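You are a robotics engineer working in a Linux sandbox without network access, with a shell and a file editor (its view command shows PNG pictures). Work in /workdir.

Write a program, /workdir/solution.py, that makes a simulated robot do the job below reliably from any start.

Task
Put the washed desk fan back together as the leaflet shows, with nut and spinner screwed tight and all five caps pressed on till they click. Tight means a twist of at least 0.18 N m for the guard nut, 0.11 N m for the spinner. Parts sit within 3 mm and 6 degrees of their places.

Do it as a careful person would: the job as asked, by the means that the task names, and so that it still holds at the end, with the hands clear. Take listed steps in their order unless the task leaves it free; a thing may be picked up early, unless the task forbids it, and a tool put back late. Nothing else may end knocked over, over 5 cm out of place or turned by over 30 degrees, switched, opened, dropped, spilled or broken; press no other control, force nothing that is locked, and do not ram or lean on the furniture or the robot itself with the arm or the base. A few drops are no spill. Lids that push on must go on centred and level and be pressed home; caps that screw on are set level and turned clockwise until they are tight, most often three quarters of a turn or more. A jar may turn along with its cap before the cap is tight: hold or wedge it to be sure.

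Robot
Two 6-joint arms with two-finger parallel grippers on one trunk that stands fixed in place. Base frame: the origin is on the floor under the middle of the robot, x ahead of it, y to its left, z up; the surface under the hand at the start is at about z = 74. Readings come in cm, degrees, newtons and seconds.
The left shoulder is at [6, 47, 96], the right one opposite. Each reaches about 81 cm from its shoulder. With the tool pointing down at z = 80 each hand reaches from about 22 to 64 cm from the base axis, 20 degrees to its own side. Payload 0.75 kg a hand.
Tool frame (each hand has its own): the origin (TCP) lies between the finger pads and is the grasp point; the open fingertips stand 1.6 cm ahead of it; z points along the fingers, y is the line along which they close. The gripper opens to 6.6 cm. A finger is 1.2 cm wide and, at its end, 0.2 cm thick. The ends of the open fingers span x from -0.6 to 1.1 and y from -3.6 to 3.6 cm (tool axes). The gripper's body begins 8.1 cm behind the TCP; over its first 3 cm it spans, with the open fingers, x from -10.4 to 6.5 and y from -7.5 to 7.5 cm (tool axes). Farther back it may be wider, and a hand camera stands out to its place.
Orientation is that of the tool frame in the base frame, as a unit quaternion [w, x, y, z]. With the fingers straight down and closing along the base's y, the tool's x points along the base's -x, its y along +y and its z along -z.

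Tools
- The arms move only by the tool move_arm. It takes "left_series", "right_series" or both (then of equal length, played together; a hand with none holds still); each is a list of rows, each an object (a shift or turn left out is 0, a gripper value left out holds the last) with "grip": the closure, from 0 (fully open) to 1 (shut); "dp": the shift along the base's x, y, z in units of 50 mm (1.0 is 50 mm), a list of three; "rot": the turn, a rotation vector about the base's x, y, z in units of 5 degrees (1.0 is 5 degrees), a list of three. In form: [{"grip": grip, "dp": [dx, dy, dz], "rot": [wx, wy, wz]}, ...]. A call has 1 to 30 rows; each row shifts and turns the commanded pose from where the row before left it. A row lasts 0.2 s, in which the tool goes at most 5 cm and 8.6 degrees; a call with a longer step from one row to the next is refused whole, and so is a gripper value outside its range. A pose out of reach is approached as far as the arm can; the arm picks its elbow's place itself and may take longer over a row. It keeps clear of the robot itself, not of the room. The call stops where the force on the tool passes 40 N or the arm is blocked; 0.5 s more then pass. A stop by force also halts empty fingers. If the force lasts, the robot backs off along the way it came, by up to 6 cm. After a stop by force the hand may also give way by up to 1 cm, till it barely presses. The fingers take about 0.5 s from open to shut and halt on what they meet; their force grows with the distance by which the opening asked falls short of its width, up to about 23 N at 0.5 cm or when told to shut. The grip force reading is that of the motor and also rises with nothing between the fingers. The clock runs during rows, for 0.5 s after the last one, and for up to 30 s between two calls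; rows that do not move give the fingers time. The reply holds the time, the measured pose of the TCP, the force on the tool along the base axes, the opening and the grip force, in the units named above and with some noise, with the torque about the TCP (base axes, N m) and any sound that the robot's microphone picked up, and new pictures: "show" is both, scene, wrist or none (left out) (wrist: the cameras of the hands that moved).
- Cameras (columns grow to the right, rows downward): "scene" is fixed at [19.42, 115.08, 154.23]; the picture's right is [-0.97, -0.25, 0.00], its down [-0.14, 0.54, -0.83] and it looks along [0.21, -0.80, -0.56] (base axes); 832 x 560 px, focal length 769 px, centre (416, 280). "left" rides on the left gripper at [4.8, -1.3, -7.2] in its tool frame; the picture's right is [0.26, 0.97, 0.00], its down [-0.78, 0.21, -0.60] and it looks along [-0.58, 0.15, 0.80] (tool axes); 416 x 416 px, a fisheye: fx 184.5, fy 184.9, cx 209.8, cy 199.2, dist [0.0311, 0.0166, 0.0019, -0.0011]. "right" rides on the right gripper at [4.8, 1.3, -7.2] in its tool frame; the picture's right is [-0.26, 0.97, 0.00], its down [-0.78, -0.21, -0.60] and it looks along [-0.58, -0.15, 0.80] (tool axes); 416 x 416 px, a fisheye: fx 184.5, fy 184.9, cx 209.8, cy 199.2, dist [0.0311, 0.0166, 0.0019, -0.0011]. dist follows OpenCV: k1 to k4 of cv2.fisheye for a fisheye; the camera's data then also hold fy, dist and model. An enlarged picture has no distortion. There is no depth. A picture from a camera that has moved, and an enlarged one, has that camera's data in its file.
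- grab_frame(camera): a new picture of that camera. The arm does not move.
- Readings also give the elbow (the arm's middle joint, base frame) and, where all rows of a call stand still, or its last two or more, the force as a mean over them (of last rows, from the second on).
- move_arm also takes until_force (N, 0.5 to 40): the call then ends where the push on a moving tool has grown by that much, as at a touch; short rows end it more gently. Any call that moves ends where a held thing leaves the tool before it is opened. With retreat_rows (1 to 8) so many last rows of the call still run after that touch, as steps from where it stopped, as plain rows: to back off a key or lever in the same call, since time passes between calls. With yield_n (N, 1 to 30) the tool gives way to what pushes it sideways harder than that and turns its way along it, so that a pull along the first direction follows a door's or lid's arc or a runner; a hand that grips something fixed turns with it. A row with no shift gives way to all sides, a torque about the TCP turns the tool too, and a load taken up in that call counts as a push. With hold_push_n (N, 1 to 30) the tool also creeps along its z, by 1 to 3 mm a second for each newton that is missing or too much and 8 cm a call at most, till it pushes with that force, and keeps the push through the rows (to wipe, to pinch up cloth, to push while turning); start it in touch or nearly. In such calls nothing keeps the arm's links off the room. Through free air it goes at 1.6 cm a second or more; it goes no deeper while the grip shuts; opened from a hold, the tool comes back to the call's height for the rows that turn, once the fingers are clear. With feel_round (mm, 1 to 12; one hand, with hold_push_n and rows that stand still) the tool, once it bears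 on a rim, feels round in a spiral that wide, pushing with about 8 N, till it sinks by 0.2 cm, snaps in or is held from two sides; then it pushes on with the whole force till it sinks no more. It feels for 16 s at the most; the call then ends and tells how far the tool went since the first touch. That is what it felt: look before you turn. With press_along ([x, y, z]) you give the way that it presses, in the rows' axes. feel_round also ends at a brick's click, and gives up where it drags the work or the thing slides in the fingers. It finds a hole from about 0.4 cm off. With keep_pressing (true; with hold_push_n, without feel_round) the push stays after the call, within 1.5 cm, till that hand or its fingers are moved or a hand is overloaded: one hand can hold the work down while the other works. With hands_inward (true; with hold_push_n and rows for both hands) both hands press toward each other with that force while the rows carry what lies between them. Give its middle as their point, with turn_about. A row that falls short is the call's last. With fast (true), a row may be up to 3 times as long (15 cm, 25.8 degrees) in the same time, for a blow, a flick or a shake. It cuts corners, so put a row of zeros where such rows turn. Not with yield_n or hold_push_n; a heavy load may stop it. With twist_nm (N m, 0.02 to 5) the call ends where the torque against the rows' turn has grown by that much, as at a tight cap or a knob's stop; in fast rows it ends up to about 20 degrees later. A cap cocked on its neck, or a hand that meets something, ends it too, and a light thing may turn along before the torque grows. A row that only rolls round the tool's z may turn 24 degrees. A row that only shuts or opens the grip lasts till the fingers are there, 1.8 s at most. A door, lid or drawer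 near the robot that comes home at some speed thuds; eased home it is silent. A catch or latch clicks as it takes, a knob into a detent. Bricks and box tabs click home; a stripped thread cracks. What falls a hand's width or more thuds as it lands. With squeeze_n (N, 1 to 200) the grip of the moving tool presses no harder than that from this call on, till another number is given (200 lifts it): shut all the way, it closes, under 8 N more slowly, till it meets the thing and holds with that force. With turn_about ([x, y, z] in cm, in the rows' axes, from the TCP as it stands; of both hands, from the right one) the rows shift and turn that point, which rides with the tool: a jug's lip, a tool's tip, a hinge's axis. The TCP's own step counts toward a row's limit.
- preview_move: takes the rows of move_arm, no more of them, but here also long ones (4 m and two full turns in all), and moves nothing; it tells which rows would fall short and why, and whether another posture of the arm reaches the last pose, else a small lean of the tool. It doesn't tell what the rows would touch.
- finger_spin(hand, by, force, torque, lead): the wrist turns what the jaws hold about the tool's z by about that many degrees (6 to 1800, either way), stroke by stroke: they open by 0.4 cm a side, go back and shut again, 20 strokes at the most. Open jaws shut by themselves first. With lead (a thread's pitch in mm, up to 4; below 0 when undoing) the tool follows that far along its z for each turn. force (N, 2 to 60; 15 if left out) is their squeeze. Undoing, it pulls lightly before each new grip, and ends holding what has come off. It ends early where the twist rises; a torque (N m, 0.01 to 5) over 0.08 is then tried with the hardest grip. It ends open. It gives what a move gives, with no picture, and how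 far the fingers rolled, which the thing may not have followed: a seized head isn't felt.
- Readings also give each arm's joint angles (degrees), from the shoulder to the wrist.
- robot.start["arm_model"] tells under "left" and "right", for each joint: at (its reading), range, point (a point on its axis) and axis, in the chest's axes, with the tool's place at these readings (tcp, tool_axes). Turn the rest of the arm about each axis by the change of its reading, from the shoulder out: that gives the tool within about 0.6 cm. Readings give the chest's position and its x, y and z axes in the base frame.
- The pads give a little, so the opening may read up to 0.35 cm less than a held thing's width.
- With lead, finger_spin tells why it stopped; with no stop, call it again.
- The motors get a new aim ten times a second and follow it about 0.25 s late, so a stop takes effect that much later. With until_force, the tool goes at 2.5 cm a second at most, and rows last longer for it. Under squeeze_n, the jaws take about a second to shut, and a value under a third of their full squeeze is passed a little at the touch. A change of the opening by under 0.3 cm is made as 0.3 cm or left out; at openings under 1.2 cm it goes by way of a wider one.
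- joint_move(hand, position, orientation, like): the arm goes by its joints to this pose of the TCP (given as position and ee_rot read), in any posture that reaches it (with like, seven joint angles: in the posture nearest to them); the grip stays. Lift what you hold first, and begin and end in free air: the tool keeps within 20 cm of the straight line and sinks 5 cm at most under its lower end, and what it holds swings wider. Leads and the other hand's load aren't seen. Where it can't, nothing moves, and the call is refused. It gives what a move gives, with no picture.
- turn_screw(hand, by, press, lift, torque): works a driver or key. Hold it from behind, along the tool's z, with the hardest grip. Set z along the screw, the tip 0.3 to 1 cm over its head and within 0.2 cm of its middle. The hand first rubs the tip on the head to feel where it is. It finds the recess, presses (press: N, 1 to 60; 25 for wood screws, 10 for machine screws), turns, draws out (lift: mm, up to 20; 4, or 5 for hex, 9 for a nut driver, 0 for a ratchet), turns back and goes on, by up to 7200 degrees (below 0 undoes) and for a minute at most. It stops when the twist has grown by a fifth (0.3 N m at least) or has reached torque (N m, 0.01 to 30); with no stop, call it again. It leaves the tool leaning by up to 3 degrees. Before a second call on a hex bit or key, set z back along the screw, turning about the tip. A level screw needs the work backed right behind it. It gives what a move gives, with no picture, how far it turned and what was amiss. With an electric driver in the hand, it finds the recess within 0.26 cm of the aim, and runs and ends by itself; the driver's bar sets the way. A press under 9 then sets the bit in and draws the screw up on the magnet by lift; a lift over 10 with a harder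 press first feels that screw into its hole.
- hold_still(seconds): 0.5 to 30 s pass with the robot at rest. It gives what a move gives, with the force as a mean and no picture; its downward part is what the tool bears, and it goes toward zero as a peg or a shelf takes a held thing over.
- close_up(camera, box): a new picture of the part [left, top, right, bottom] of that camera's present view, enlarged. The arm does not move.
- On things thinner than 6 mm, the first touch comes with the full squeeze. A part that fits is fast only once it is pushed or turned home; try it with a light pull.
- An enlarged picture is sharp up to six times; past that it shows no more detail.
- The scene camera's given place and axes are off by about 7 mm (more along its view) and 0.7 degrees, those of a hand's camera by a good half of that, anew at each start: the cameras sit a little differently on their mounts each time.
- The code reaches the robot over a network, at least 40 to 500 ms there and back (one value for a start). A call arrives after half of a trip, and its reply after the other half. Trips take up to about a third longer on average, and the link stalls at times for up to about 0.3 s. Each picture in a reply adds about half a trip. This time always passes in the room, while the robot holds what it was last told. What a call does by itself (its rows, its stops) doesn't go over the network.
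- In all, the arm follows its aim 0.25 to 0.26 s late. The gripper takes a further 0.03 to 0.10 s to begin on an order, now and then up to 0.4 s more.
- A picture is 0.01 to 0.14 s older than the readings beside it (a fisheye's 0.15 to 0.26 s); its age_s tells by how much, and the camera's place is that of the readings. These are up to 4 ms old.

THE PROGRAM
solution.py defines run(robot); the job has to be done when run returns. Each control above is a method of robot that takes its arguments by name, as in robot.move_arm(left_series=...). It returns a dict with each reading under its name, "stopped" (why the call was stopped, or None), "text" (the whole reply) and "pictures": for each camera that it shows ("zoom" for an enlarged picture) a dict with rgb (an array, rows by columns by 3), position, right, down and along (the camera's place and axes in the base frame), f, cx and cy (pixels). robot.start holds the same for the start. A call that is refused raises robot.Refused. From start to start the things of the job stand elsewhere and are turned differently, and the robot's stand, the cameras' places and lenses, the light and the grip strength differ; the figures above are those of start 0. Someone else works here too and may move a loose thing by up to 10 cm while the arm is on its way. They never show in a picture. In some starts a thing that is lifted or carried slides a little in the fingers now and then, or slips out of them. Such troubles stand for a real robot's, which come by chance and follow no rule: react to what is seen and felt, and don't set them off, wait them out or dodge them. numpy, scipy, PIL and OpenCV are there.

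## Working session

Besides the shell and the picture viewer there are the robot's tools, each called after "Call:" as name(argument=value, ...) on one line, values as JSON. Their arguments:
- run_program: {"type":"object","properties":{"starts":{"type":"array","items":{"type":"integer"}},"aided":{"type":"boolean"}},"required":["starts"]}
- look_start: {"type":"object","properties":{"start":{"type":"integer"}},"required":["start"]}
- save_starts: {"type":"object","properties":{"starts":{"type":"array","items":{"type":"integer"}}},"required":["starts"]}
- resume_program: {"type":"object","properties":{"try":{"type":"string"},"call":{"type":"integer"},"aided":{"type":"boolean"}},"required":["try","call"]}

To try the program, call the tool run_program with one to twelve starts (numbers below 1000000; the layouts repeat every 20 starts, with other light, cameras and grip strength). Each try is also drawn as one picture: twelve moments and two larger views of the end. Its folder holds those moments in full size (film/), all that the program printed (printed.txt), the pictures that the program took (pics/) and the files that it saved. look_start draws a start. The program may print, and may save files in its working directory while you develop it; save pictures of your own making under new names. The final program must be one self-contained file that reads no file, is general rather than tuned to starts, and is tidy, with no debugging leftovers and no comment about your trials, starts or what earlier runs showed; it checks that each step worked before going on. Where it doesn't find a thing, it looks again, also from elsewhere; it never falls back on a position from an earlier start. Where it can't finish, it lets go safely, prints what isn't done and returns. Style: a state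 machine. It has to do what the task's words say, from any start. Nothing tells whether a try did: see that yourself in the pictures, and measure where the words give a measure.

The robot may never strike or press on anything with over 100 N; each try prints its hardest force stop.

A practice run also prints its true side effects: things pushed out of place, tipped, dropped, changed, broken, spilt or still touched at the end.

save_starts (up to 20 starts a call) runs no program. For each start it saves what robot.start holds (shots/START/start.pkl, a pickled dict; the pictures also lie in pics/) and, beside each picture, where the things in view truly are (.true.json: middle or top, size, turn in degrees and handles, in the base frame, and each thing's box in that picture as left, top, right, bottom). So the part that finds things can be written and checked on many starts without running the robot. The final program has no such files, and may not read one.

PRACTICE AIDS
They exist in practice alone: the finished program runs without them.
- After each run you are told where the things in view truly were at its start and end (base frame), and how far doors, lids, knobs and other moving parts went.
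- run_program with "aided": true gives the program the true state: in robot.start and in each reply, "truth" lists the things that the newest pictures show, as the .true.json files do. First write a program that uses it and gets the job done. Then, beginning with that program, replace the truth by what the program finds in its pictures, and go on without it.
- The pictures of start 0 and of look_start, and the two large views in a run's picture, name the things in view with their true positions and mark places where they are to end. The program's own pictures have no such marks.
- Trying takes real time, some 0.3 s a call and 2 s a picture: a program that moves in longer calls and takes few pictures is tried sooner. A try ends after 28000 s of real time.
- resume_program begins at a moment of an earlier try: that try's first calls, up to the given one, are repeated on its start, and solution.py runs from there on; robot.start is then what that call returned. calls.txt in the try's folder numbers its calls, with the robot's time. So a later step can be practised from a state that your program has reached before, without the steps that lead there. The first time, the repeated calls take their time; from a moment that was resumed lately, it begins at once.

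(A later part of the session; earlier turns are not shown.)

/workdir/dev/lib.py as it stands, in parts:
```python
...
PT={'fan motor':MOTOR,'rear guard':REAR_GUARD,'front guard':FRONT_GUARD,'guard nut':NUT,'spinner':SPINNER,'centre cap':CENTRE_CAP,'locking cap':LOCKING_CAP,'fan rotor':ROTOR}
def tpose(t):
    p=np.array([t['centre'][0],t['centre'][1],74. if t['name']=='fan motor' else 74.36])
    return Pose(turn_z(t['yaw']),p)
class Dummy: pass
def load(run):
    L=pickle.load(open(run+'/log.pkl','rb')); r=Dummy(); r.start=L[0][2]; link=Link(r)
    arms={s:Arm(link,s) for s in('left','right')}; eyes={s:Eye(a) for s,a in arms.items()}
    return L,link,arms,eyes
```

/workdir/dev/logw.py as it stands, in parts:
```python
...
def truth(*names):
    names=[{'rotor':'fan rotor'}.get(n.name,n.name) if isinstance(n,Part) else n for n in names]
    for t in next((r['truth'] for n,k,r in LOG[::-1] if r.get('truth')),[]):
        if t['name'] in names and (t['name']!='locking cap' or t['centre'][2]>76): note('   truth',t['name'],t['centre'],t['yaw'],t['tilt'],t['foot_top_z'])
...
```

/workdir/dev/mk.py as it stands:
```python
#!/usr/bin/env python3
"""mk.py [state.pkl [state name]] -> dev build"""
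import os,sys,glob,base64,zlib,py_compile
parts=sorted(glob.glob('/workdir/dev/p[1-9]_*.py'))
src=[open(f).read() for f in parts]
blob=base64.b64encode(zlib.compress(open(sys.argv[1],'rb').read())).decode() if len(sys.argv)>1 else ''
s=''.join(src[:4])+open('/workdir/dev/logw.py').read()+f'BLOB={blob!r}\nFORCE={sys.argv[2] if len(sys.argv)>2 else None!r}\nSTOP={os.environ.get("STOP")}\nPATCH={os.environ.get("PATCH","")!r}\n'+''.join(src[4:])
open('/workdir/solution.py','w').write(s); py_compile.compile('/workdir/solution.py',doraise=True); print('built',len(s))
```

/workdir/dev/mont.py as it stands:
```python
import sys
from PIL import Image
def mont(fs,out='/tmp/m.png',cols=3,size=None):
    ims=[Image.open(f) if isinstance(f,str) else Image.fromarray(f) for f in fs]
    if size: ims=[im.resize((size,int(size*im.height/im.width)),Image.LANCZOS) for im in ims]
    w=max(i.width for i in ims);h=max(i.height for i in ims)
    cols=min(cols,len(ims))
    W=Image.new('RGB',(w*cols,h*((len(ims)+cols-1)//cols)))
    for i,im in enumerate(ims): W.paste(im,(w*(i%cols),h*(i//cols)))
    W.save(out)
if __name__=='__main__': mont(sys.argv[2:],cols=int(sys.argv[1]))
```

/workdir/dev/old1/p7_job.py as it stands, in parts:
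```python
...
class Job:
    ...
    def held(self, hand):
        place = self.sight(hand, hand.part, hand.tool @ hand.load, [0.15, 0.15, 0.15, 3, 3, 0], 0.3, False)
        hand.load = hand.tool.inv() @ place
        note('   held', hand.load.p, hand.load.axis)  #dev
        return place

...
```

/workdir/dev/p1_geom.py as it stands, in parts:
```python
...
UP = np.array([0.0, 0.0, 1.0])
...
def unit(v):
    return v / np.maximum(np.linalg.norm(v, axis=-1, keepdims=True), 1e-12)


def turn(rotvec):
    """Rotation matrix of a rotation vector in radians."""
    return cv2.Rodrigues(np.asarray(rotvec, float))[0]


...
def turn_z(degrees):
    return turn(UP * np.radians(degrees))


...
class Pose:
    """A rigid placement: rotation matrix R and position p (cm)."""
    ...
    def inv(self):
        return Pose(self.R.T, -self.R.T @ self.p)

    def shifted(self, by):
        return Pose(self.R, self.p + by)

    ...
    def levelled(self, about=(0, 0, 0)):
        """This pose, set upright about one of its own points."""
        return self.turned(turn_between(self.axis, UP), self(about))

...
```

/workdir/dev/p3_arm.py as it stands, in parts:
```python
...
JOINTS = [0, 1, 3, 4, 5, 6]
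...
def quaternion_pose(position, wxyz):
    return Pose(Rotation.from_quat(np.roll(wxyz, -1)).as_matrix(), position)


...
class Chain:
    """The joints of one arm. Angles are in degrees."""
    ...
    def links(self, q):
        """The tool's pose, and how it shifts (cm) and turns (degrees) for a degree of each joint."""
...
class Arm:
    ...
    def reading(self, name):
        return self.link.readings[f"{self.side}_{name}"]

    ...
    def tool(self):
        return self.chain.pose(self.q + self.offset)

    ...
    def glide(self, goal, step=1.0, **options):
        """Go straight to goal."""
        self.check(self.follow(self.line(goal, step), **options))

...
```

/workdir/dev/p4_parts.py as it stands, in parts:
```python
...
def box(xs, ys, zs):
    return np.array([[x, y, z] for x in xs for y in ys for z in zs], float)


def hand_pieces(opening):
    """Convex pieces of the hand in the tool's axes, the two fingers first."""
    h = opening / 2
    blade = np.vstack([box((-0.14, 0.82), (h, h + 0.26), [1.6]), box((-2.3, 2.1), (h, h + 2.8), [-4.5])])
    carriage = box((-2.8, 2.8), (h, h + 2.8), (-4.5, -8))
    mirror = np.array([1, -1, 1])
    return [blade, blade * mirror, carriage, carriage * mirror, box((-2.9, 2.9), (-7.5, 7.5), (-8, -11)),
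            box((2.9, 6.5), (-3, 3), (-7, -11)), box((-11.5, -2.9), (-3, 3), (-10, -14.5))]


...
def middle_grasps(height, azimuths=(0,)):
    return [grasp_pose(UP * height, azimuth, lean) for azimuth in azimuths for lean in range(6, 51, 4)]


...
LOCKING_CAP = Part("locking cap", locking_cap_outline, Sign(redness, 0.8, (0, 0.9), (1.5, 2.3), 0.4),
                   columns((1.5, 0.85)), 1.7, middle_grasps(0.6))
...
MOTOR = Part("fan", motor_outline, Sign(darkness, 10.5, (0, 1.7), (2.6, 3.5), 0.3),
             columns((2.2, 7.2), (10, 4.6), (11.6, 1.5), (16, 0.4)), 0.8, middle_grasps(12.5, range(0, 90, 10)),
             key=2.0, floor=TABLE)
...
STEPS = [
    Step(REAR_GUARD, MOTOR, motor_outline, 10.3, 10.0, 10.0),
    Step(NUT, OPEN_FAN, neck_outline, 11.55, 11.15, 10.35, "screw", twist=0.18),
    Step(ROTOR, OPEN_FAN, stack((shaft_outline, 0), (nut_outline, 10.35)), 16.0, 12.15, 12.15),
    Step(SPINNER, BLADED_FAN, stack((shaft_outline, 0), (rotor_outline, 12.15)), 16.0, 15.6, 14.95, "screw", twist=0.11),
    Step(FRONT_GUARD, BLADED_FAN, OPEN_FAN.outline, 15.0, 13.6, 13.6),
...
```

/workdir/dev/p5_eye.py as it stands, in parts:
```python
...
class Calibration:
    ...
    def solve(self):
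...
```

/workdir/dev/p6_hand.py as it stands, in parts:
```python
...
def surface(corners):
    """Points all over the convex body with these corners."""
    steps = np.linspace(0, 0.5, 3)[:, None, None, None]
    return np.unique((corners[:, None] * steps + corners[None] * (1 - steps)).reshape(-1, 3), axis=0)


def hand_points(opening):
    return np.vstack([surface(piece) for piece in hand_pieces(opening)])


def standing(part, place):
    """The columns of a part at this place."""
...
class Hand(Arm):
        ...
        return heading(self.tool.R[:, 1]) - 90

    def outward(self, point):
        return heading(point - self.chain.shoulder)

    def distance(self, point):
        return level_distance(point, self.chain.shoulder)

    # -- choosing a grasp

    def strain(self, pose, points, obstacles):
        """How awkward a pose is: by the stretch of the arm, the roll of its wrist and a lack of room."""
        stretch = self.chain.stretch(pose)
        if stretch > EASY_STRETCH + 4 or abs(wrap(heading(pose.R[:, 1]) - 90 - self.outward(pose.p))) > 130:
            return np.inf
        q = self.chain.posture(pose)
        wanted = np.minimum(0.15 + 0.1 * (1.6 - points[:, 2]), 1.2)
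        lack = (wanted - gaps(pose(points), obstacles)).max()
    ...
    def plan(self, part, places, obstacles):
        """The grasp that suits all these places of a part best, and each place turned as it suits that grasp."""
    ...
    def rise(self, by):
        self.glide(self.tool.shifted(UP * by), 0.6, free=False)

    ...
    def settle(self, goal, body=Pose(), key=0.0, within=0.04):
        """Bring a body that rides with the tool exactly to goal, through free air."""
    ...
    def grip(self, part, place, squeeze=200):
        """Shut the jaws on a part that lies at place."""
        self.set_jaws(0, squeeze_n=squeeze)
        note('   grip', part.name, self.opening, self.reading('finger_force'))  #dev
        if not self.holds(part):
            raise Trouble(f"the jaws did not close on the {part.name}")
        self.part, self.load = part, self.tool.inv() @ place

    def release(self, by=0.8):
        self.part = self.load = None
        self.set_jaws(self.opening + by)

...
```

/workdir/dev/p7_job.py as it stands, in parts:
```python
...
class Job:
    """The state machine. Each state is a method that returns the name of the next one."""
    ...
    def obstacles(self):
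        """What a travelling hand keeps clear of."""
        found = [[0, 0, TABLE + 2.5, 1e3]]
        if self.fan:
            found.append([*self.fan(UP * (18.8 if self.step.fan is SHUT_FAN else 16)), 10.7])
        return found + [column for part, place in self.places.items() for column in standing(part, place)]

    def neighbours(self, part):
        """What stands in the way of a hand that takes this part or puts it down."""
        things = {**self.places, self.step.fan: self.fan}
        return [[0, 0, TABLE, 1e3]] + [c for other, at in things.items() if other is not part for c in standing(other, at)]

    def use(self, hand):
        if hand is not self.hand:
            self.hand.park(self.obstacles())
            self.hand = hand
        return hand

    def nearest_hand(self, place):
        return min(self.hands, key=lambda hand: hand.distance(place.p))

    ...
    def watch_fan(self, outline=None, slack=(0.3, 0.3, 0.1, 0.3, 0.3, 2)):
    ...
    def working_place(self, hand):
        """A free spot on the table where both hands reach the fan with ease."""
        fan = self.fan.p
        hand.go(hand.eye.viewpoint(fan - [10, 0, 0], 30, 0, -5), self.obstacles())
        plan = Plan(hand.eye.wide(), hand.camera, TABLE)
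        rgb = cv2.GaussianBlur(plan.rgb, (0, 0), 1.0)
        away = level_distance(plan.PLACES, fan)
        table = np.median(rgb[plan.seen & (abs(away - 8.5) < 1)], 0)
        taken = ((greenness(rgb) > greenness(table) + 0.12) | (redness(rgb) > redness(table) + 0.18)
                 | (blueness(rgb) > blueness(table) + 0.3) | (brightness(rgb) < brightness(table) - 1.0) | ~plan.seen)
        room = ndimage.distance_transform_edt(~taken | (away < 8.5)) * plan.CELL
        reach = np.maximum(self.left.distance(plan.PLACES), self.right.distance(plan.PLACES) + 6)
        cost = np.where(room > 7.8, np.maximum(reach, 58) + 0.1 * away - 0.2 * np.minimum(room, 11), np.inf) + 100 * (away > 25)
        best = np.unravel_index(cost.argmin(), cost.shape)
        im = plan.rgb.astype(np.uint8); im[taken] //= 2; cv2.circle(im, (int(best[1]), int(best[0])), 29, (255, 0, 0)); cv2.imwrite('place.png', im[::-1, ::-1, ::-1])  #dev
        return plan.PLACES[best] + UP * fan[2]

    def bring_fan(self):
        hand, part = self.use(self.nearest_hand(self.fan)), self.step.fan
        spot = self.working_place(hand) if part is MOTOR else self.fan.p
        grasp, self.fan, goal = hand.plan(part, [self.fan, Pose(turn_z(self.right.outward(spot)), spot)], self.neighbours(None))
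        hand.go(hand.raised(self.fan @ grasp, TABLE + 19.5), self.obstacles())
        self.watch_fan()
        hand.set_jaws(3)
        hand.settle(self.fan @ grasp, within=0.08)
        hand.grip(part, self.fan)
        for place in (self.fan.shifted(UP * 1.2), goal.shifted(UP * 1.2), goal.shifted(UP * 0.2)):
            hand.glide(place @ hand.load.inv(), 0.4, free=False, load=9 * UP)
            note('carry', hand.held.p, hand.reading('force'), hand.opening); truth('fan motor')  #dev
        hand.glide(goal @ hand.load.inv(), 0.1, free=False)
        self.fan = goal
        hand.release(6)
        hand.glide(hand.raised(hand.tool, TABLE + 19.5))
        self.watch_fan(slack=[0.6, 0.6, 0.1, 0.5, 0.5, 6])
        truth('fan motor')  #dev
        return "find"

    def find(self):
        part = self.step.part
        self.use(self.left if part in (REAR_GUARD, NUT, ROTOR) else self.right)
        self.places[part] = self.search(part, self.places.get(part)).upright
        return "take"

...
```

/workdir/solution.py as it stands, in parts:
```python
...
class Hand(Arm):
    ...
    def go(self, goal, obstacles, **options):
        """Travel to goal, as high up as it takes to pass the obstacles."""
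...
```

View /tmp/m.png

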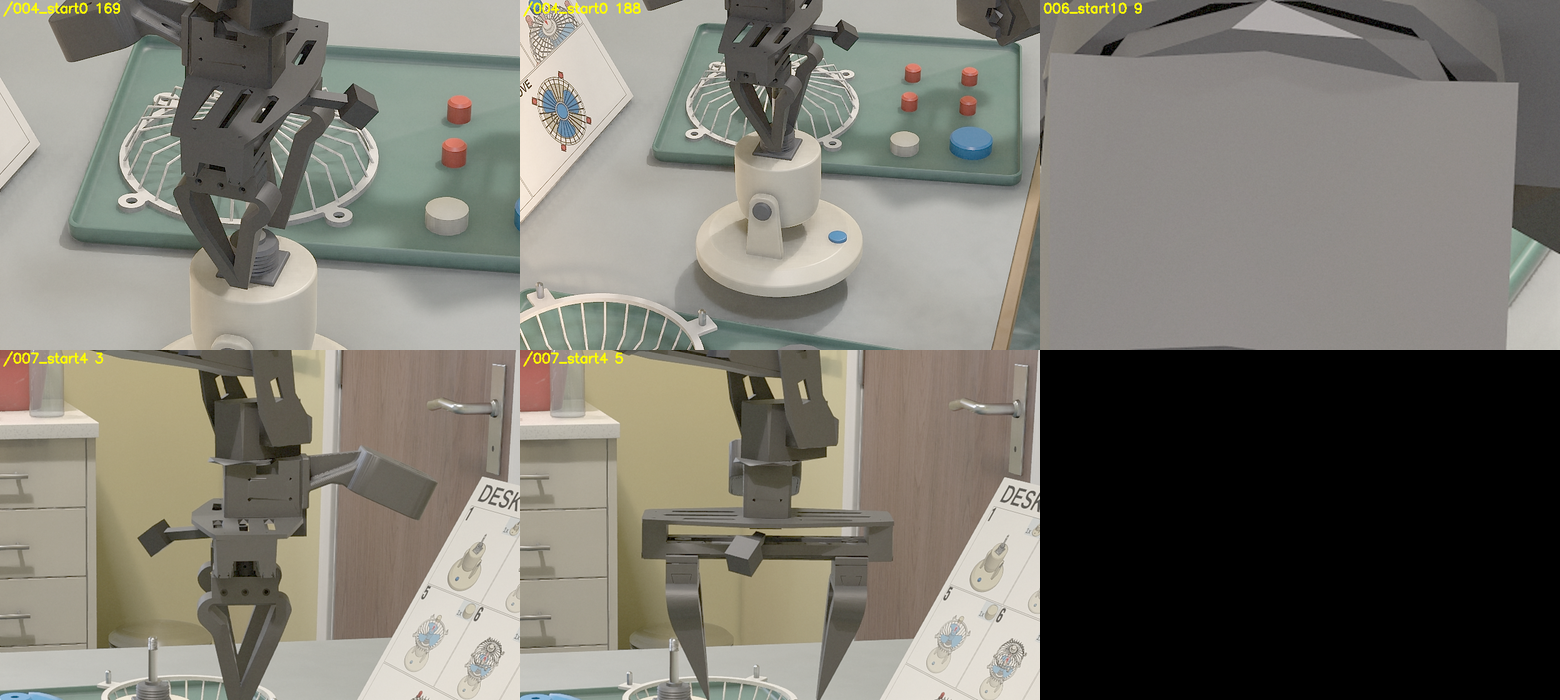

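```bash
cd /workdir/dev; python3 - <<'E'
s=open('p4_parts.py').read()
s=s.replace('''    return [blade, blade * mirror, carriage, carriage * mirror, box((-2.9, 2.9), (-7.5, 7.5), (-8, -11)),
            box((2.9, 6.5), (-3, 3), (-7, -11)), box((-11.5, -2.9), (-3, 3), (-10, -14.5))]''','''    return [blade, blade * mirror, carriage, carriage * mirror, box((-2.9, 2.9), (-7.5, 7.5), (-8, -11)),
            box((-11.5, -2.9), (-3, 3), (-10, -14.5))]''')
open('p4_parts.py','w').write(s)
s=open('p6_hand.py').read()
s=s.replace('''def hand_points(opening):
    return np.vstack([surface(piece) for piece in hand_pieces(opening)])


''','')
s=s.replace("hand_points(","self.points(")
s=s.replace('''    # -- choosing a grasp
''','''    def points(self, opening):
        """Points all over the hand and its camera, in the tool's axes."""
        camera = self.mount(box((-0.85, 0.85), (-0.85, 0.85), (-1.8, 0)))
        return np.vstack([surface(piece) for piece in [*hand_pieces(opening), camera]])

    # -- choosing a grasp
''')
open('p6_hand.py','w').write(s)
s=open('p7_job.py').read()
s=s.replace("hand_points(","hand.points(")
open('p7_job.py','w').write(s)
E
cat > /tmp/plan.py <<'E'
exec(open('/workdir/dev/lib.py').read())
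import json
def trace(*a): pass
def note(*a): print('   ',*[round(float(x),2) if isinstance(x,(float,np.floating)) else x for x in a])
for s,w in ((14,(35,7.25)),(11,(42,-3))):
    r=Dummy(); r.start=pickle.load(open(f'/workdir/shots/{s}/start.pkl','rb')); job=Job(r)
    T=json.load(open(f'/workdir/shots/{s}/pics/000_scene.true.json'))['things']
    P={}
    for t in T:
        if t['name'] in PT: P.setdefault(PT[t['name']],[]).append(tpose(t))
    spot=np.array([*w,74.]); goal=Pose(turn_z(job.right.outward(spot)),spot)
    job.fan=goal; job.places={}
    for job.done,st in enumerate(STEPS):
        h=job.left if job.done<3 else job.right
        if st.part is LOCKING_CAP: h.plan(st.part,[P[st.part].pop(),job.fan@Pose(p=st.pin+UP*st.seat)],job.neighbours(st.part))
E
OMP_NUM_THREADS=1 python3 /tmp/plan.py; python3 mk.py
```

```text
       plan locking cap lean 42.0 strain [ 1.1  16.12] stretch [26.38 55.74] [array([  0., -27.,  -0.]), array([-0., 34., -0.])]
       plan locking cap lean 18.0 strain [0.2  0.34] stretch [38.29 50.68] [array([-0., 20., -0.]), array([-0., 54., -0.])]
       plan locking cap lean 18.0 strain [0.2  0.34] stretch [37.96 50.68] [array([-0., 20., -0.]), array([-0., 54., -0.])]
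       plan locking cap lean 42.0 strain [ 1.1  16.12] stretch [34.79 55.74] [array([  0., -15.,  -0.]), array([-0., 34., -0.])]
       plan locking cap lean 34.0 strain [0.72 6.67] stretch [27.44 54.27] [array([  0., -14.,  -0.]), array([ 15.,  43., -26.])]
       plan locking cap lean 6.0 strain [0.02 0.19] stretch [39.91 50.61] [array([-0., 35., -0.]), array([-2., 67., 16.])]
       plan locking cap lean 6.0 strain [0.02 0.19] stretch [42.42 50.61] [array([-0., 39., -0.]), array([  2.,  67., -16.])]
       plan locking cap lean 34.0 strain [0.72 6.88] stretch [35.58 54.27] [array([ 0., -3., -0.]), array([-15.,  43.,  26.])]
built 70623
```

Call:
run_program(starts=[25], aided=true)

```text
start 25: the program ran to its end; ended at 140 s after 65 calls; force stops 1, the hardest at 40 N; side effects: fan base is still touched; picture: runs/014_start25/film.png
truly, at the start (base frame, cm): fan motor middle [47.7, 0.9, 82.0], turned -96.0 degrees; rear guard middle [57.9, 23.2, 76.9], turned -90.0 degrees; fan rotor middle [41.0, 29.1, 75.8], turned -90.0 degrees; front guard middle [56.1, -25.1, 76.7], turned -89.0 degrees; guard nut middle [42.9, 16.8, 75.1], turned -90.0 degrees; spinner middle [42.1, -18.8, 75.2], turned -89.0 degrees; centre cap middle [35.6, -19.9, 75.1], turned -89.0 degrees; locking cap middle [42.2, -26.8, 75.1], turned -89.0 degrees; locking cap middle [42.2, -32.8, 75.1], turned -89.0 degrees; locking cap middle [36.2, -26.9, 75.1], turned -89.0 degrees; locking cap middle [36.2, -32.9, 75.1], turned -89.0 degrees; guard tray middle [48.7, -27.2, 74.7], turned -89.0 degrees; rotor tray middle [50.4, 25.7, 74.7], turned -90.0 degrees
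truly, at the end (base frame, cm): fan motor middle [37.6, -1.0, 82.0], turned -116.0 degrees; rear guard middle [57.9, 23.2, 76.9], turned -90.0 degrees; fan rotor middle [41.0, 29.1, 75.8], turned -90.0 degrees; front guard middle [56.1, -25.1, 76.7], turned -89.0 degrees; spinner middle [42.1, -18.8, 75.2], turned -89.0 degrees; centre cap middle [35.6, -19.9, 75.1], turned -89.0 degrees; locking cap middle [42.2, -26.8, 75.1], turned -89.0 degrees; locking cap middle [42.2, -32.8, 75.1], turned -89.0 degrees; locking cap middle [36.2, -26.9, 75.1], turned -89.0 degrees; locking cap middle [36.2, -32.9, 75.1], turned -89.0 degrees; guard tray middle [48.7, -27.2, 74.7], turned -89.0 degrees; rotor tray middle [50.4, 25.7, 74.7], turned -90.0 degrees; polish tin middle [40.0, -75.0, 75.6], turned -90.0 degrees; steel wool box middle [49.0, -74.0, 76.0], turned -93.0 degrees; soap box middle [58.0, -74.0, 75.7], turned -86.0 degrees; orange cloth middle [71.3, -57.0, 76.6], its own corners [[78.7, -60.7, 74.3], [70.4, -52.2, 74.3], [61.6, -51.5, 74.3], [71.2, -69.4, 74.3]], 28% lying open
] d [-0.   -0.   -0.01] tilt 0.1 yaw -5.9
[48]      fit motor 0.79 383 [47.69  0.84 73.77] d [ 0.02 -0.06 -0.07] tilt 0.15 yaw -6.35
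[48]      fit motor 0.76 766 [47.69  0.89 73.82] d [-0.    0.05  0.06] tilt 0.12 yaw -6.11
[51]      fit motor 0.73 379 [47.67  0.91 73.81] d [-0.    0.01 -0.02] tilt 0.13 yaw -6.35
[51]      fit motor 0.71 758 [47.69  0.93 73.88] d [0.03 0.02 0.06] tilt 0.15 yaw -6.47
[54]      fit motor 0.79 383 [47.76  0.97 73.83] d [ 0.09  0.07 -0.01] tilt 0.19 yaw -6.7
[54]      fit motor 0.78 766 [47.71  1.   73.88] d [-0.04  0.03  0.05] tilt 0.22 yaw -6.65
[54] calib [ 0.08  0.04 -0.09 -0.15  0.2   3.88  0.06 -0.11 -0.04] [-0.39  0.03 -0.11  0.94  0.34 -0.8  -0.06  0.67 -0.01] [array([ 56.11, -25.17,  74.35,   0.64]), array([47.68,  0.94, 73.86, 83.72]), array([57.89, 23.19, 74.4 , -0.44])] res [0.51 0.44 0.56 0.33 0.3  0.4 ]
[54]    truth fan motor [47.7, 0.9, 82.0] -96.0 0 [74.0, 90.0]
[54]    truth rear guard [57.9, 23.2, 76.9] -90.0 0 [74.4, 79.4]
[54]    truth front guard [56.1, -25.1, 76.7] -89.0 0 [74.4, 79.1]
[54] === state bring_fan 0 t 108.3
[56]    plan fan lean 38.0 strain [1.92 1.15] stretch [50.42 44.79] [array([-18.,  29.,  28.]), array([ 11.,  20., -15.])]
[59]      fit motor 0.82 676 [47.65  1.02 73.9 ] d [-0.03  0.09  0.04] tilt 0.2 yaw -96.67
[61]       settle [-0.11 -0.1   0.04] -0.4 0.12
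[62]       settle [-0.04  0.06  0.03] -1.29 0.43
[63]    grip fan 0.76 21.1
[64] carry [47.48  1.03 74.22] [5.1, -6.7, -17.8] 0.76
[64]    truth fan motor [47.5, 0.9, 82.3] -96.0 1 [74.2, 90.4]
[65]    ! move_arm stopped in row 30 (left hand): the force on the tool passed its limit at 40 N (the readings are from after the stop); the commanded pose is now the measured one []
Traceback (most recent call last):
  File "solution.py", line 1584, in run
    state = getattr(job, state)()
  File "solution.py", line 1426, in bring_fan
    hand.glide(place @ hand.load.inv(), 0.4, free=False, load=9 * UP)
    ~~~~~~~~~~^^^^^^^^^^^^^^^^^^^^^^^^^^^^^^^^^^^^^^^^^^^^^^^^^^^^^^^
  File "solution.py", line 609, in glide
    self.check(self.follow(self.line(goal, step), **options))
    ~~~~~~~~~~^^^^^^^^^^^^^^^^^^^^^^^^^^^^^^^^^^^^^^^^^^^^^^^
  File "solution.py", line 620, in check
    raise Trouble(f"the {self.side} arm {reply['stopped']}")
<run_path>.Trouble: the left arm stopped in row 30 (left hand): the force on the tool passed its limit at 40 N (the readings are from after the stop); the commanded pose is now the measured one
wall 169 cpu 34
```

```bash
cd /workdir; cat > dev/dq.py <<'E'
"""dq.py run first last: joint deflections and wrench per call"""
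exec(open('/workdir/dev/lib.py').read())
L=pickle.load(open(sys.argv[1]+'/log.pkl','rb')); st=L[0][2]; a,b=int(sys.argv[2]),int(sys.argv[3])
chest=Pose(np.transpose(st['chest axes']),st['chest position'])
ch={s:Chain(st['arm_model'][s],chest) for s in('left','right')}
aim={s:quaternion_pose(st[s+'_position'],st[s+'_ee_rot']) for s in ch}
for i,(n,k,r) in enumerate(L):
    if n=='joint_move': aim[k['hand']]=quaternion_pose(k['position'],k['orientation'])
    if n!='move_arm': continue
    for s in ch:
        if s+'_series' not in k: continue
        for row in k[s+'_series']:
            aim[s]=Pose(turn(np.radians(5*np.array(row.get('rot',[0,0,0.]))))@aim[s].R,aim[s].p+5*np.array(row.get('dp',[0,0,0.])))
        if r['stopped']: aim[s]=quaternion_pose(r[s+'_position'],r[s+'_ee_rot'])
        q=np.array(r[s+'_joint angles'])[JOINTS]; tool,J=ch[s].links(q)
        qa=ch[s].solve(aim[s],q)
        F=np.array(r[s+'_force']);T=np.array(r[s+'_wrist_torque'])
        tau=np.degrees(J[:3].T@F)/100
        if a<=i<=b: print(i,s[0],r[s+'_opening'],'p',tool.p,'q',q.round(),'dq',q-qa,'tau',tau[:3],'lev',np.degrees(J[2,1:3]).round(),'F',F,'T',T,'STOP' if r['stopped'] else '')
E
python3 dev/dq.py runs/014_start25 60 66; echo; grep -n "carry" runs/011_start25/printed.txt; python3 dev/dq.py runs/011_start25 60 72;  python3 dev/dq.py runs/004_start0 170 200
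```

```text
60 l 3.0 p [47.42  1.31 93.29] q [ 51.  32.  75. -15.  36.  20.] dq [ 0.03  0.9   0.81  0.03 -0.02  0.16] tau [-0.57  0.62 -0.61] lev [-62. -40.] F [ 3.7 -2.7 -1.2] T [-0.26 -0.12 -0.1 ] 
61 l 3.0 p [47.31  1.16 88.27] q [ 51.  36.  79. -18.  29.  23.] dq [ 0.15  0.86  0.6  -0.22  0.33  0.13] tau [-0.17 -0.32  0.5 ] lev [-62. -39.] F [-1.8  2.4  0.9] T [0.01 0.06 0.  ] 
62 l 3.0 p [47.36  1.3  88.24] q [ 51.  36.  79. -18.  29.  22.] dq [ 0.03  1.1   0.8  -0.02  0.29  0.05] tau [-0.52  1.12  2.06] lev [-62. -39.] F [-3.2  4.8 -1.1] T [-0.11  0.06  0.03] 
63 l 0.76 p [47.32  1.25 88.26] q [ 51.  36.  79. -18.  29.  23.] dq [ 0.13  1.1   0.8  -0.32  0.29  0.65] tau [-0.13 -0.56 -0.37] lev [-62. -39.] F [0.2 0.1 0.9] T [-0.13  0.32 -0.02] 
64 l 0.76 p [47.21  1.12 88.61] q [ 51.  36.  78. -17.  31.  22.] dq [0.14 3.5  1.65 0.04 0.3  0.13] tau [ 0.42 10.35  4.6 ] lev [-62. -39.] F [  5.1  -6.7 -17.8] T [-0.19 -0.19 -0.12] 
65 l 0.76 p [37.36 -0.49 88.26] q [ 56.  28.  94.   4.  21. -11.] dq [-0.02 -0.06  0.09  0.12 -0.07 -0.17] tau [-0.34  0.04  1.12] lev [-57. -38.] F [-1.8  3.8  0.5] T [-0.09  0.33 -0.01] STOP

50:[65] carry [47.49  1.06 74.27] [12.4, -13.2, -12.5] 0.76
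52:[67] carry [35.85 -0.98 73.92] [10.7, -15.7, -13.6] 0.76
54:[68] carry [36.05 -1.31 74.01] [9.5, -11.5, -9.2] 0.76
62 l 3.0 p [46.21  2.75 92.61] q [48. 30. 79.  0. 37. -4.] dq [-0.01  0.92  0.51 -0.02  0.25 -0.15] tau [-0.18 -0.44  0.  ] lev [-60. -40.] F [-0.6  1.1  0.8] T [-0.05  0.1   0.03] 
63 l 3.0 p [47.45  1.19 88.31] q [48. 37. 75. -0. 34. -4.] dq [ 0.14  1.    0.66 -0.39  0.32  0.39] tau [-0.79 -0.06 -0.02] lev [-62. -39.] F [0.9 0.9 0.1] T [0.11 0.24 0.07] 
64 l 0.76 p [47.61  1.14 88.41] q [48. 37. 75. -0. 33. -4.] dq [ 0.04  1.    0.66 -0.29 -0.18  0.29] tau [-0.02  0.1  -0.75] lev [-62. -39.] F [ 2.4 -2.6 -0.6] T [-0.17 -0.07  0.02] 
65 l 0.76 p [47.6   1.15 88.71] q [48. 37. 75. -0. 34. -4.] dq [ 0.09  3.05  1.28 -0.14  0.33  0.05] tau [-0.19  6.42 -0.12] lev [-62. -39.] F [ 12.4 -13.2 -12.5] T [0.16 0.27 0.06] 
66 l 0.76 p [36.47 -0.97 88.39] q [ 54.  29.  89.  21.  31. -38.] dq [-0.12  3.85  0.47 -0.82  0.08  0.27] tau [-0.67  7.2  -1.51] lev [-57. -37.] F [ 13.8 -19.5 -15.9] T [-0.08 -0.29  0.07] 
67 l 0.76 p [36.02 -0.97 88.36] q [ 54.  29.  90.  22.  31. -40.] dq [-0.08  3.16  1.03 -0.36  0.13 -0.27] tau [-0.42  6.23 -0.89] lev [-56. -37.] F [ 10.7 -15.7 -13.6] T [ 0.23  0.05 -0.16] 
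68 l 0.76 p [36.09 -1.13 88.48] q [ 54.  29.  90.  23.  30. -41.] dq [-0.08  2.33  0.85 -0.19  0.35 -0.32] tau [-1.11  4.09 -1.2 ] lev [-57. -37.] F [  9.5 -11.5  -9.2] T [ 0.32  0.16 -0.13] 
69 l 0.76 p [36.08 -1.06 88.4 ] q [ 54.  29.  90.  23.  30. -41.] dq [-0.08  1.31  0.33 -0.26  0.06 -0.21] tau [-0.8   0.49 -3.03] lev [-57. -37.] F [  8.  -10.1  -2.6] T [ 0.32  0.08 -0.17] 
70 l 6.6 p [36.09 -1.07 88.5 ] q [ 54.  29.  90.  23.  30. -40.] dq [-0.08  1.21  0.33 -0.26  0.06 -0.11] tau [-0.53  1.59 -0.11] lev [-57. -37.] F [ 3.1 -3.2 -3.4] T [-0.08 -0.02  0.05] 
71 l 6.6 p [35.71  0.87 93.04] q [ 53.  22.  92.  21.  35. -39.] dq [-0.1   1.34  0.26  0.29  0.23 -0.23] tau [-0.53  0.4  -2.52] lev [-55. -38.] F [ 6.5 -8.3 -1.3] T [ 0.07  0.17 -0.04] 
170 l 2.84 p [48.05 12.37 86.24] q [39. 44. 59.  0. 76. 40.] dq [ 0.07 -1.27  2.42  0.17 -1.38  0.23] tau [-0.08 -2.99 -1.1 ] lev [-54. -29.] F [-1.7  1.6  5.9] T [-0.12  0.06 -0.02] 
172 l 2.84 p [48.02 12.35 86.31] q [39. 45. 59.  0. 77. 40.] dq [ 0.07 -0.69  2.57  0.27 -1.81  0.53] tau [-0.13  3.46  4.96] lev [-54. -29.] F [-10.9   9.3  -3.8] T [-0.6  -0.36  0.02] 
174 l 2.83 p [47.75 12.57 86.47] q [39. 45. 58.  0. 78. 40.] dq [ 0.07 -0.24  2.77  0.27 -1.27  0.43] tau [0.43 6.29 7.8 ] lev [-54. -29.] F [-16.4  12.5  -8. ] T [-0.34 -0.18  0.05] 
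176 l 2.83 p [47.69 12.62 86.73] q [39. 45. 58.  0. 79. 40.] dq [ 0.07  0.09  3.03  0.27 -1.45  0.33] tau [-0.23  6.63  6.99] lev [-54. -29.] F [-12.2  10.6  -9.5] T [-0.33 -0.16  0.04] 
178 l 2.83 p [47.68 12.63 87.14] q [39. 45. 57.  0. 80. 40.] dq [ 0.07  0.38  3.04  0.27 -1.45  0.33] tau [-0.3   6.87  6.15] lev [-54. -29.] F [ -8.7   7.9 -10.8] T [-0.32 -0.22  0.07] 
180 l 2.83 p [47.74 12.57 87.76] q [39. 45. 56.  0. 82. 40.] dq [ 0.07  0.64  2.71  0.27 -1.28  0.32] tau [0.32 7.61 6.34] lev [-54. -29.] F [ -8.8   6.5 -12.4] T [-0.34 -0.2   0.05] 
182 l 2.83 p [47.8  12.53 88.38] q [39. 45. 54.  0. 83. 40.] dq [ 0.07  0.86  2.45  0.27 -1.14  0.22] tau [0.11 7.18 5.66] lev [-54. -29.] F [ -7.    5.5 -12. ] T [-0.32 -0.19  0.05] 
184 l 2.83 p [47.8  12.52 88.9 ] q [39. 45. 54.  0. 84. 40.] dq [ 0.07  1.05  2.44  0.27 -1.13  0.22] tau [0.49 6.98 5.26] lev [-54. -29.] F [ -6.4   4.1 -11.9] T [-0.33 -0.21  0.06] 
186 l 2.83 p [47.81 12.52 89.47] q [39. 45. 53.  0. 85. 40.] dq [ 0.07  1.09  2.61  0.27 -1.24  0.22] tau [0.07 7.24 4.78] lev [-54. -29.] F [ -3.6   2.8 -12.8] T [-0.32 -0.19  0.04] 
189 l 2.84 p [46.51 12.91 87.21] q [40. 45. 57.  0. 84. 40.] dq [0.05 0.01 0.01 0.02 0.07 0.07] tau [0.32 6.16 7.87] lev [-53. -28.] F [-17.1  13.6  -8. ] T [-0.32 -0.21  0.04] STOP
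191 l 2.83 p [46.62 12.94 86.82] q [40. 45. 57.  0. 83. 40.] dq [-0.05 -0.07 -0.45  0.02  0.51  0.07] tau [-0.16  3.1   3.4 ] lev [-53. -28.] F [-6.2  5.6 -4.4] T [ 0.06 -0.02 -0.03] 
192 l 2.83 p [46.81 12.98 86.71] q [40. 45. 57.  0. 82. 40.] dq [-0.25 -0.38 -1.05  0.12  1.12 -0.52] tau [ 0.36 -1.75 -0.17] lev [-53. -28.] F [-3.1  1.7  3.9] T [-0.03  0.25 -0.09] 
193 l 2.86 p [46.98 13.32 86.5 ] q [39. 45. 58.  0. 82. 40.] dq [-0.65 -0.92 -1.01  0.12  1.62 -0.62] tau [-0.56 -7.58 -4.91] lev [-53. -28.] F [ 4.1 -2.  13.5] T [ 0.06  0.41 -0.07] 
194 l 2.88 p [46.96 13.5  86.31] q [39. 44. 59.  0. 81. 40.] dq [-0.75 -1.88 -0.22  0.02  1.49 -0.62] tau [-1.11 -9.55 -4.93] lev [-53. -28.] F [ 1.1  1.8 18.1] T [ 0.1   0.47 -0.05] 
195 l 2.88 p [47.23 13.73 86.19] q [39. 44. 59.  0. 80. 40.] dq [-1.05 -2.47 -0.29 -0.18  1.75 -0.41] tau [ -1.21 -10.62  -3.94] lev [-53. -28.] F [-4.3  6.4 21.4] T [ 0.21  0.51 -0.02] 
196 l 2.88 p [47.36 13.74 86.09] q [39. 44. 59.  0. 80. 40.] dq [-1.15 -2.88 -0.71 -0.18  2.38 -0.51] tau [ -1.27 -12.91  -2.09] lev [-53. -28.] F [-15.1  15.2  28.3] T [ 0.22  0.49 -0.05] 
197 l 2.87 p [47.37 13.73 86.18] q [39. 44. 59.  0. 80. 40.] dq [-0.01 -0.17  0.29  0.03 -0.2   0.04] tau [-0.01 -1.64 -1.67] lev [-53. -28.] F [ 2.9 -2.3  2.4] T [-0.43 -0.16 -0.09] STOP
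198 l 2.87 p [47.48 13.77 86.17] q [39. 44. 60.  0. 80. 39.] dq [-0.11 -0.7  -0.08  0.03  0.4  -0.56] tau [-0.6  -7.04 -5.42] lev [-53. -28.] F [ 6.8 -4.  11.8] T [-0.32  0.42 -0.16] 
200 l 6.56 p [47.56 13.75 85.91] q [39. 44. 60. -0. 79. 40.] dq [-0.11 -0.7   0.42 -0.07 -0.5   0.34] tau [-0.19 -3.39 -2.91] lev [-53. -28.] F [ 4.2 -2.9  5.4] T [0.09 0.27 0.  ] 
```

```bash
cd /workdir/dev; python3 - <<'E'
s=open('p4_parts.py').read()
s=s.replace("(16, 0.4)), 0.8, middle_grasps(12.5, range(0, 90, 10)),","(16, 0.4)), 2.9, middle_grasps(10.5, range(0, 90, 10)),")
open('p4_parts.py','w').write(s)
s=open('p7_job.py').read()
a=s.index('    def bring_fan'); b=s.index('    def find(')
s=s[:a]+'''    def bring_fan(self):
        hand = self.use(self.nearest_hand(self.fan))
        spot = self.working_place(hand)
        grasp, self.fan, goal = hand.plan(MOTOR, [self.fan, Pose(turn_z(self.right.outward(spot)), spot)], self.neighbours(MOTOR))
        hand.go((self.fan @ grasp).shifted(UP * 4), self.obstacles())
        self.watch_fan()
        hand.settle(self.fan @ grasp, within=0.1)
        hand.grip(MOTOR, self.fan)
        hand.glide(goal @ hand.load.inv(), 0.3, free=False, load=3 * UP + 2 * unit(goal.p - self.fan.p))
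        note('carry', hand.held.p, goal.p, hand.reading('force'), hand.opening); truth('fan motor')  #dev
        hand.glide(goal @ hand.load.inv(), 0.3, free=False)
        self.fan = hand.held.levelled(UP * 11)
        hand.release(6)
        hand.rise(4)
        self.watch_fan(slack=[0.4, 0.4, 0.1, 0.5, 0.5, 6])
        truth('fan motor')  #dev
        return "find"

'''+s[b:]
s=s.replace("room > 7.8","room > 8.1")
open('p7_job.py','w').write(s)
E
ls ../runs/014_start25/*.pkl; python3 mk.py ../runs/014_start25/state_54_bring_fan.pkl
```

```text
../runs/014_start25/log.pkl
../runs/014_start25/state_0_survey.pkl
../runs/014_start25/state_54_bring_fan.pkl
../runs/014_start25/trace.pkl
built 77004
```

Call:
resume_program(try="014_start25", call=54, aided=true)

```text
start 25: the program ran to its end; ended at 259 s after 98 calls; force stops 0; side effects: fan nut is still touched; picture: runs/015_start25/film.png
truly, at the start (base frame, cm): fan motor middle [47.7, 0.9, 82.0], turned -96.0 degrees; rear guard middle [57.9, 23.2, 76.9], turned -90.0 degrees; fan rotor middle [41.0, 29.1, 75.8], turned -90.0 degrees; front guard middle [56.1, -25.1, 76.7], turned -89.0 degrees; guard nut middle [42.9, 16.8, 75.1], turned -90.0 degrees; spinner middle [42.1, -18.8, 75.2], turned -89.0 degrees; centre cap middle [35.6, -19.9, 75.1], turned -89.0 degrees; locking cap middle [42.2, -26.8, 75.1], turned -89.0 degrees; locking cap middle [42.2, -32.8, 75.1], turned -89.0 degrees; locking cap middle [36.2, -26.9, 75.1], turned -89.0 degrees; locking cap middle [36.2, -32.9, 75.1], turned -89.0 degrees; guard tray middle [48.7, -27.2, 74.7], turned -89.0 degrees; rotor tray middle [50.4, 25.7, 74.7], turned -90.0 degrees
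truly, at the end (base frame, cm): fan motor middle [36.1, -0.2, 82.0], turned -120.0 degrees; rear guard middle [36.1, -0.3, 86.5], turned -120.0 degrees; fan rotor middle [41.0, 29.1, 75.8], turned -90.0 degrees; front guard middle [56.1, -25.1, 76.7], turned -89.0 degrees; guard nut middle [36.2, -0.2, 86.3], turned -108.0 degrees; spinner middle [42.1, -18.8, 75.2], turned -89.0 degrees; centre cap middle [35.6, -19.9, 75.1], turned -89.0 degrees; locking cap middle [42.2, -26.8, 75.1], turned -89.0 degrees; locking cap middle [42.2, -32.8, 75.1], turned -89.0 degrees; locking cap middle [36.2, -26.9, 75.1], turned -89.0 degrees; locking cap middle [36.2, -32.9, 75.1], turned -89.0 degrees; rotor tray middle [50.4, 25.7, 74.7], turned -90.0 degrees; guard tray middle [48.7, -27.2, 74.7], turned -89.0 degrees; polish tin middle [40.0, -75.0, 75.6], turned -90.0 degrees; steel wool box middle [49.0, -74.0, 76.0], turned -93.0 degrees; orange cloth middle [71.3, -57.0, 76.6], its own corners [[78.7, -60.7, 74.3], [70.4, -52.2, 74.3], [61.6, -51.5, 74.3], [71.2, -69.4, 74.3]], 28% lying open
ke 1 t 215.6
[124]    plan guard nut lean 18.0 strain [0.2  0.31] stretch [41.44 50.67] [array([-0., 24., -0.]), array([-0., 49., -0.])]
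[128]      fit nut 0.68 194 [42.74 16.93 74.52] d [-0.03  0.09  0.02] tilt 0.05 yaw -39.34
[128]      fit nut 0.67 194 [42.75 16.93 74.51] d [-0.02  0.09  0.01] tilt 0.2 yaw -39.34
[128]      fit nut 0.67 194 [42.75 16.93 74.51] d [ 0. -0. -0.] tilt 0.22 yaw -39.34
[129]       settle [ 0.07 -0.04  0.02] -0.16 0.1
[130]       settle [0.02 0.   0.01] -0.16 0.33
[131]    grip guard nut 5.04 21.0
[133]      fit nut 0.72 172 [42.88 16.75 77.51] d [ 0.04 -0.02  0.01] tilt 0.26 yaw -39.34
[133] === state carry 1 t 233.5
[138]      fit outline 0.76 702 [36.16 -0.12 73.91] d [ 0.02 -0.    0.04] tilt 0.13 yaw -120.05
[139]      fit neck 0.65 68 [36.07  0.01 73.9 ] d [-0.08  0.16 -0.01] tilt 0.06 yaw -120.05
[139]      fit neck 0.7 68 [36.12 -0.   73.9 ] d [-0.03  0.15 -0.01] tilt 0.28 yaw -120.05
[139]      fit neck 0.7 68 [36.12 -0.   73.9 ] d [ 0.01 -0.   -0.  ] tilt 0.31 yaw -120.05
[140]      fit nut 0.77 170 [35.97  0.02 91.13] d [-0.01  0.01  0.02] tilt 0.5 yaw -57.36
[140]    truth fan motor [36.1, -0.2, 82.0] -120.0 0 [74.0, 90.0]
[140] === state insert 1 t 241.4
[142]      fit nut 0.71 170 [36.09  0.06 85.96] d [-0.01  0.01  0.  ] tilt 0.28 yaw -57.48
[143]       settle [0.03 0.05 0.07] 0.09 0.1
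[144]       settle [ 0.09 -0.07  0.1 ] 0.08 0.29
[145]       settle [-0.03  0.06  0.03] 0.22 0.16
[146]       settle [ 0.04 -0.06  0.08] 0.21 0.19
[147]       settle [ 0.01 -0.06  0.09] 0.15 0.26
[149]      fit nut 0.72 169 [35.94  0.12 85.76] d [-0.01  0.01  0.01] tilt 0.43 yaw -57.43
[149]    truth fan motor [36.1, -0.2, 82.0] -120.0 0 [74.0, 90.0]
[149]    truth guard nut [36.1, -0.1, 86.4] -108.0 0 [85.7, 87.1]
[150]       lower [ 0.12 -0.12  0.77] 0.19 [4.4, -6.8, 1.3]
[151]       lower [ 0.03 -0.    0.72] 0.23 [0.9, -0.9, 1.3]
[151]    depth -0.22
[152]      fit nut 0.67 169 [36.09  0.01 85.67] d [ 0. -0. -0.] tilt 0.19 yaw -57.34
[152]      fit nut 0.67 169 [36.09  0.01 85.67] d [ 0. -0. -0.] tilt 0.2 yaw -57.34
[152]      fit nut 0.67 169 [36.09  0.01 85.67] d [-0.  0.  0.] tilt 0.2 yaw -57.34
[152]    truth guard nut [36.2, -0.2, 86.3] -108.0 1 [85.6, 87.0]
Traceback (most recent call last):
  File "solution.py", line 1582, in run
    state = getattr(job, state)()
  File "solution.py", line 1488, in insert
    raise Trouble(f"the {part.name} does not go on")
<run_path>.Trouble: the guard nut does not go on
wall 238 cpu 15
```

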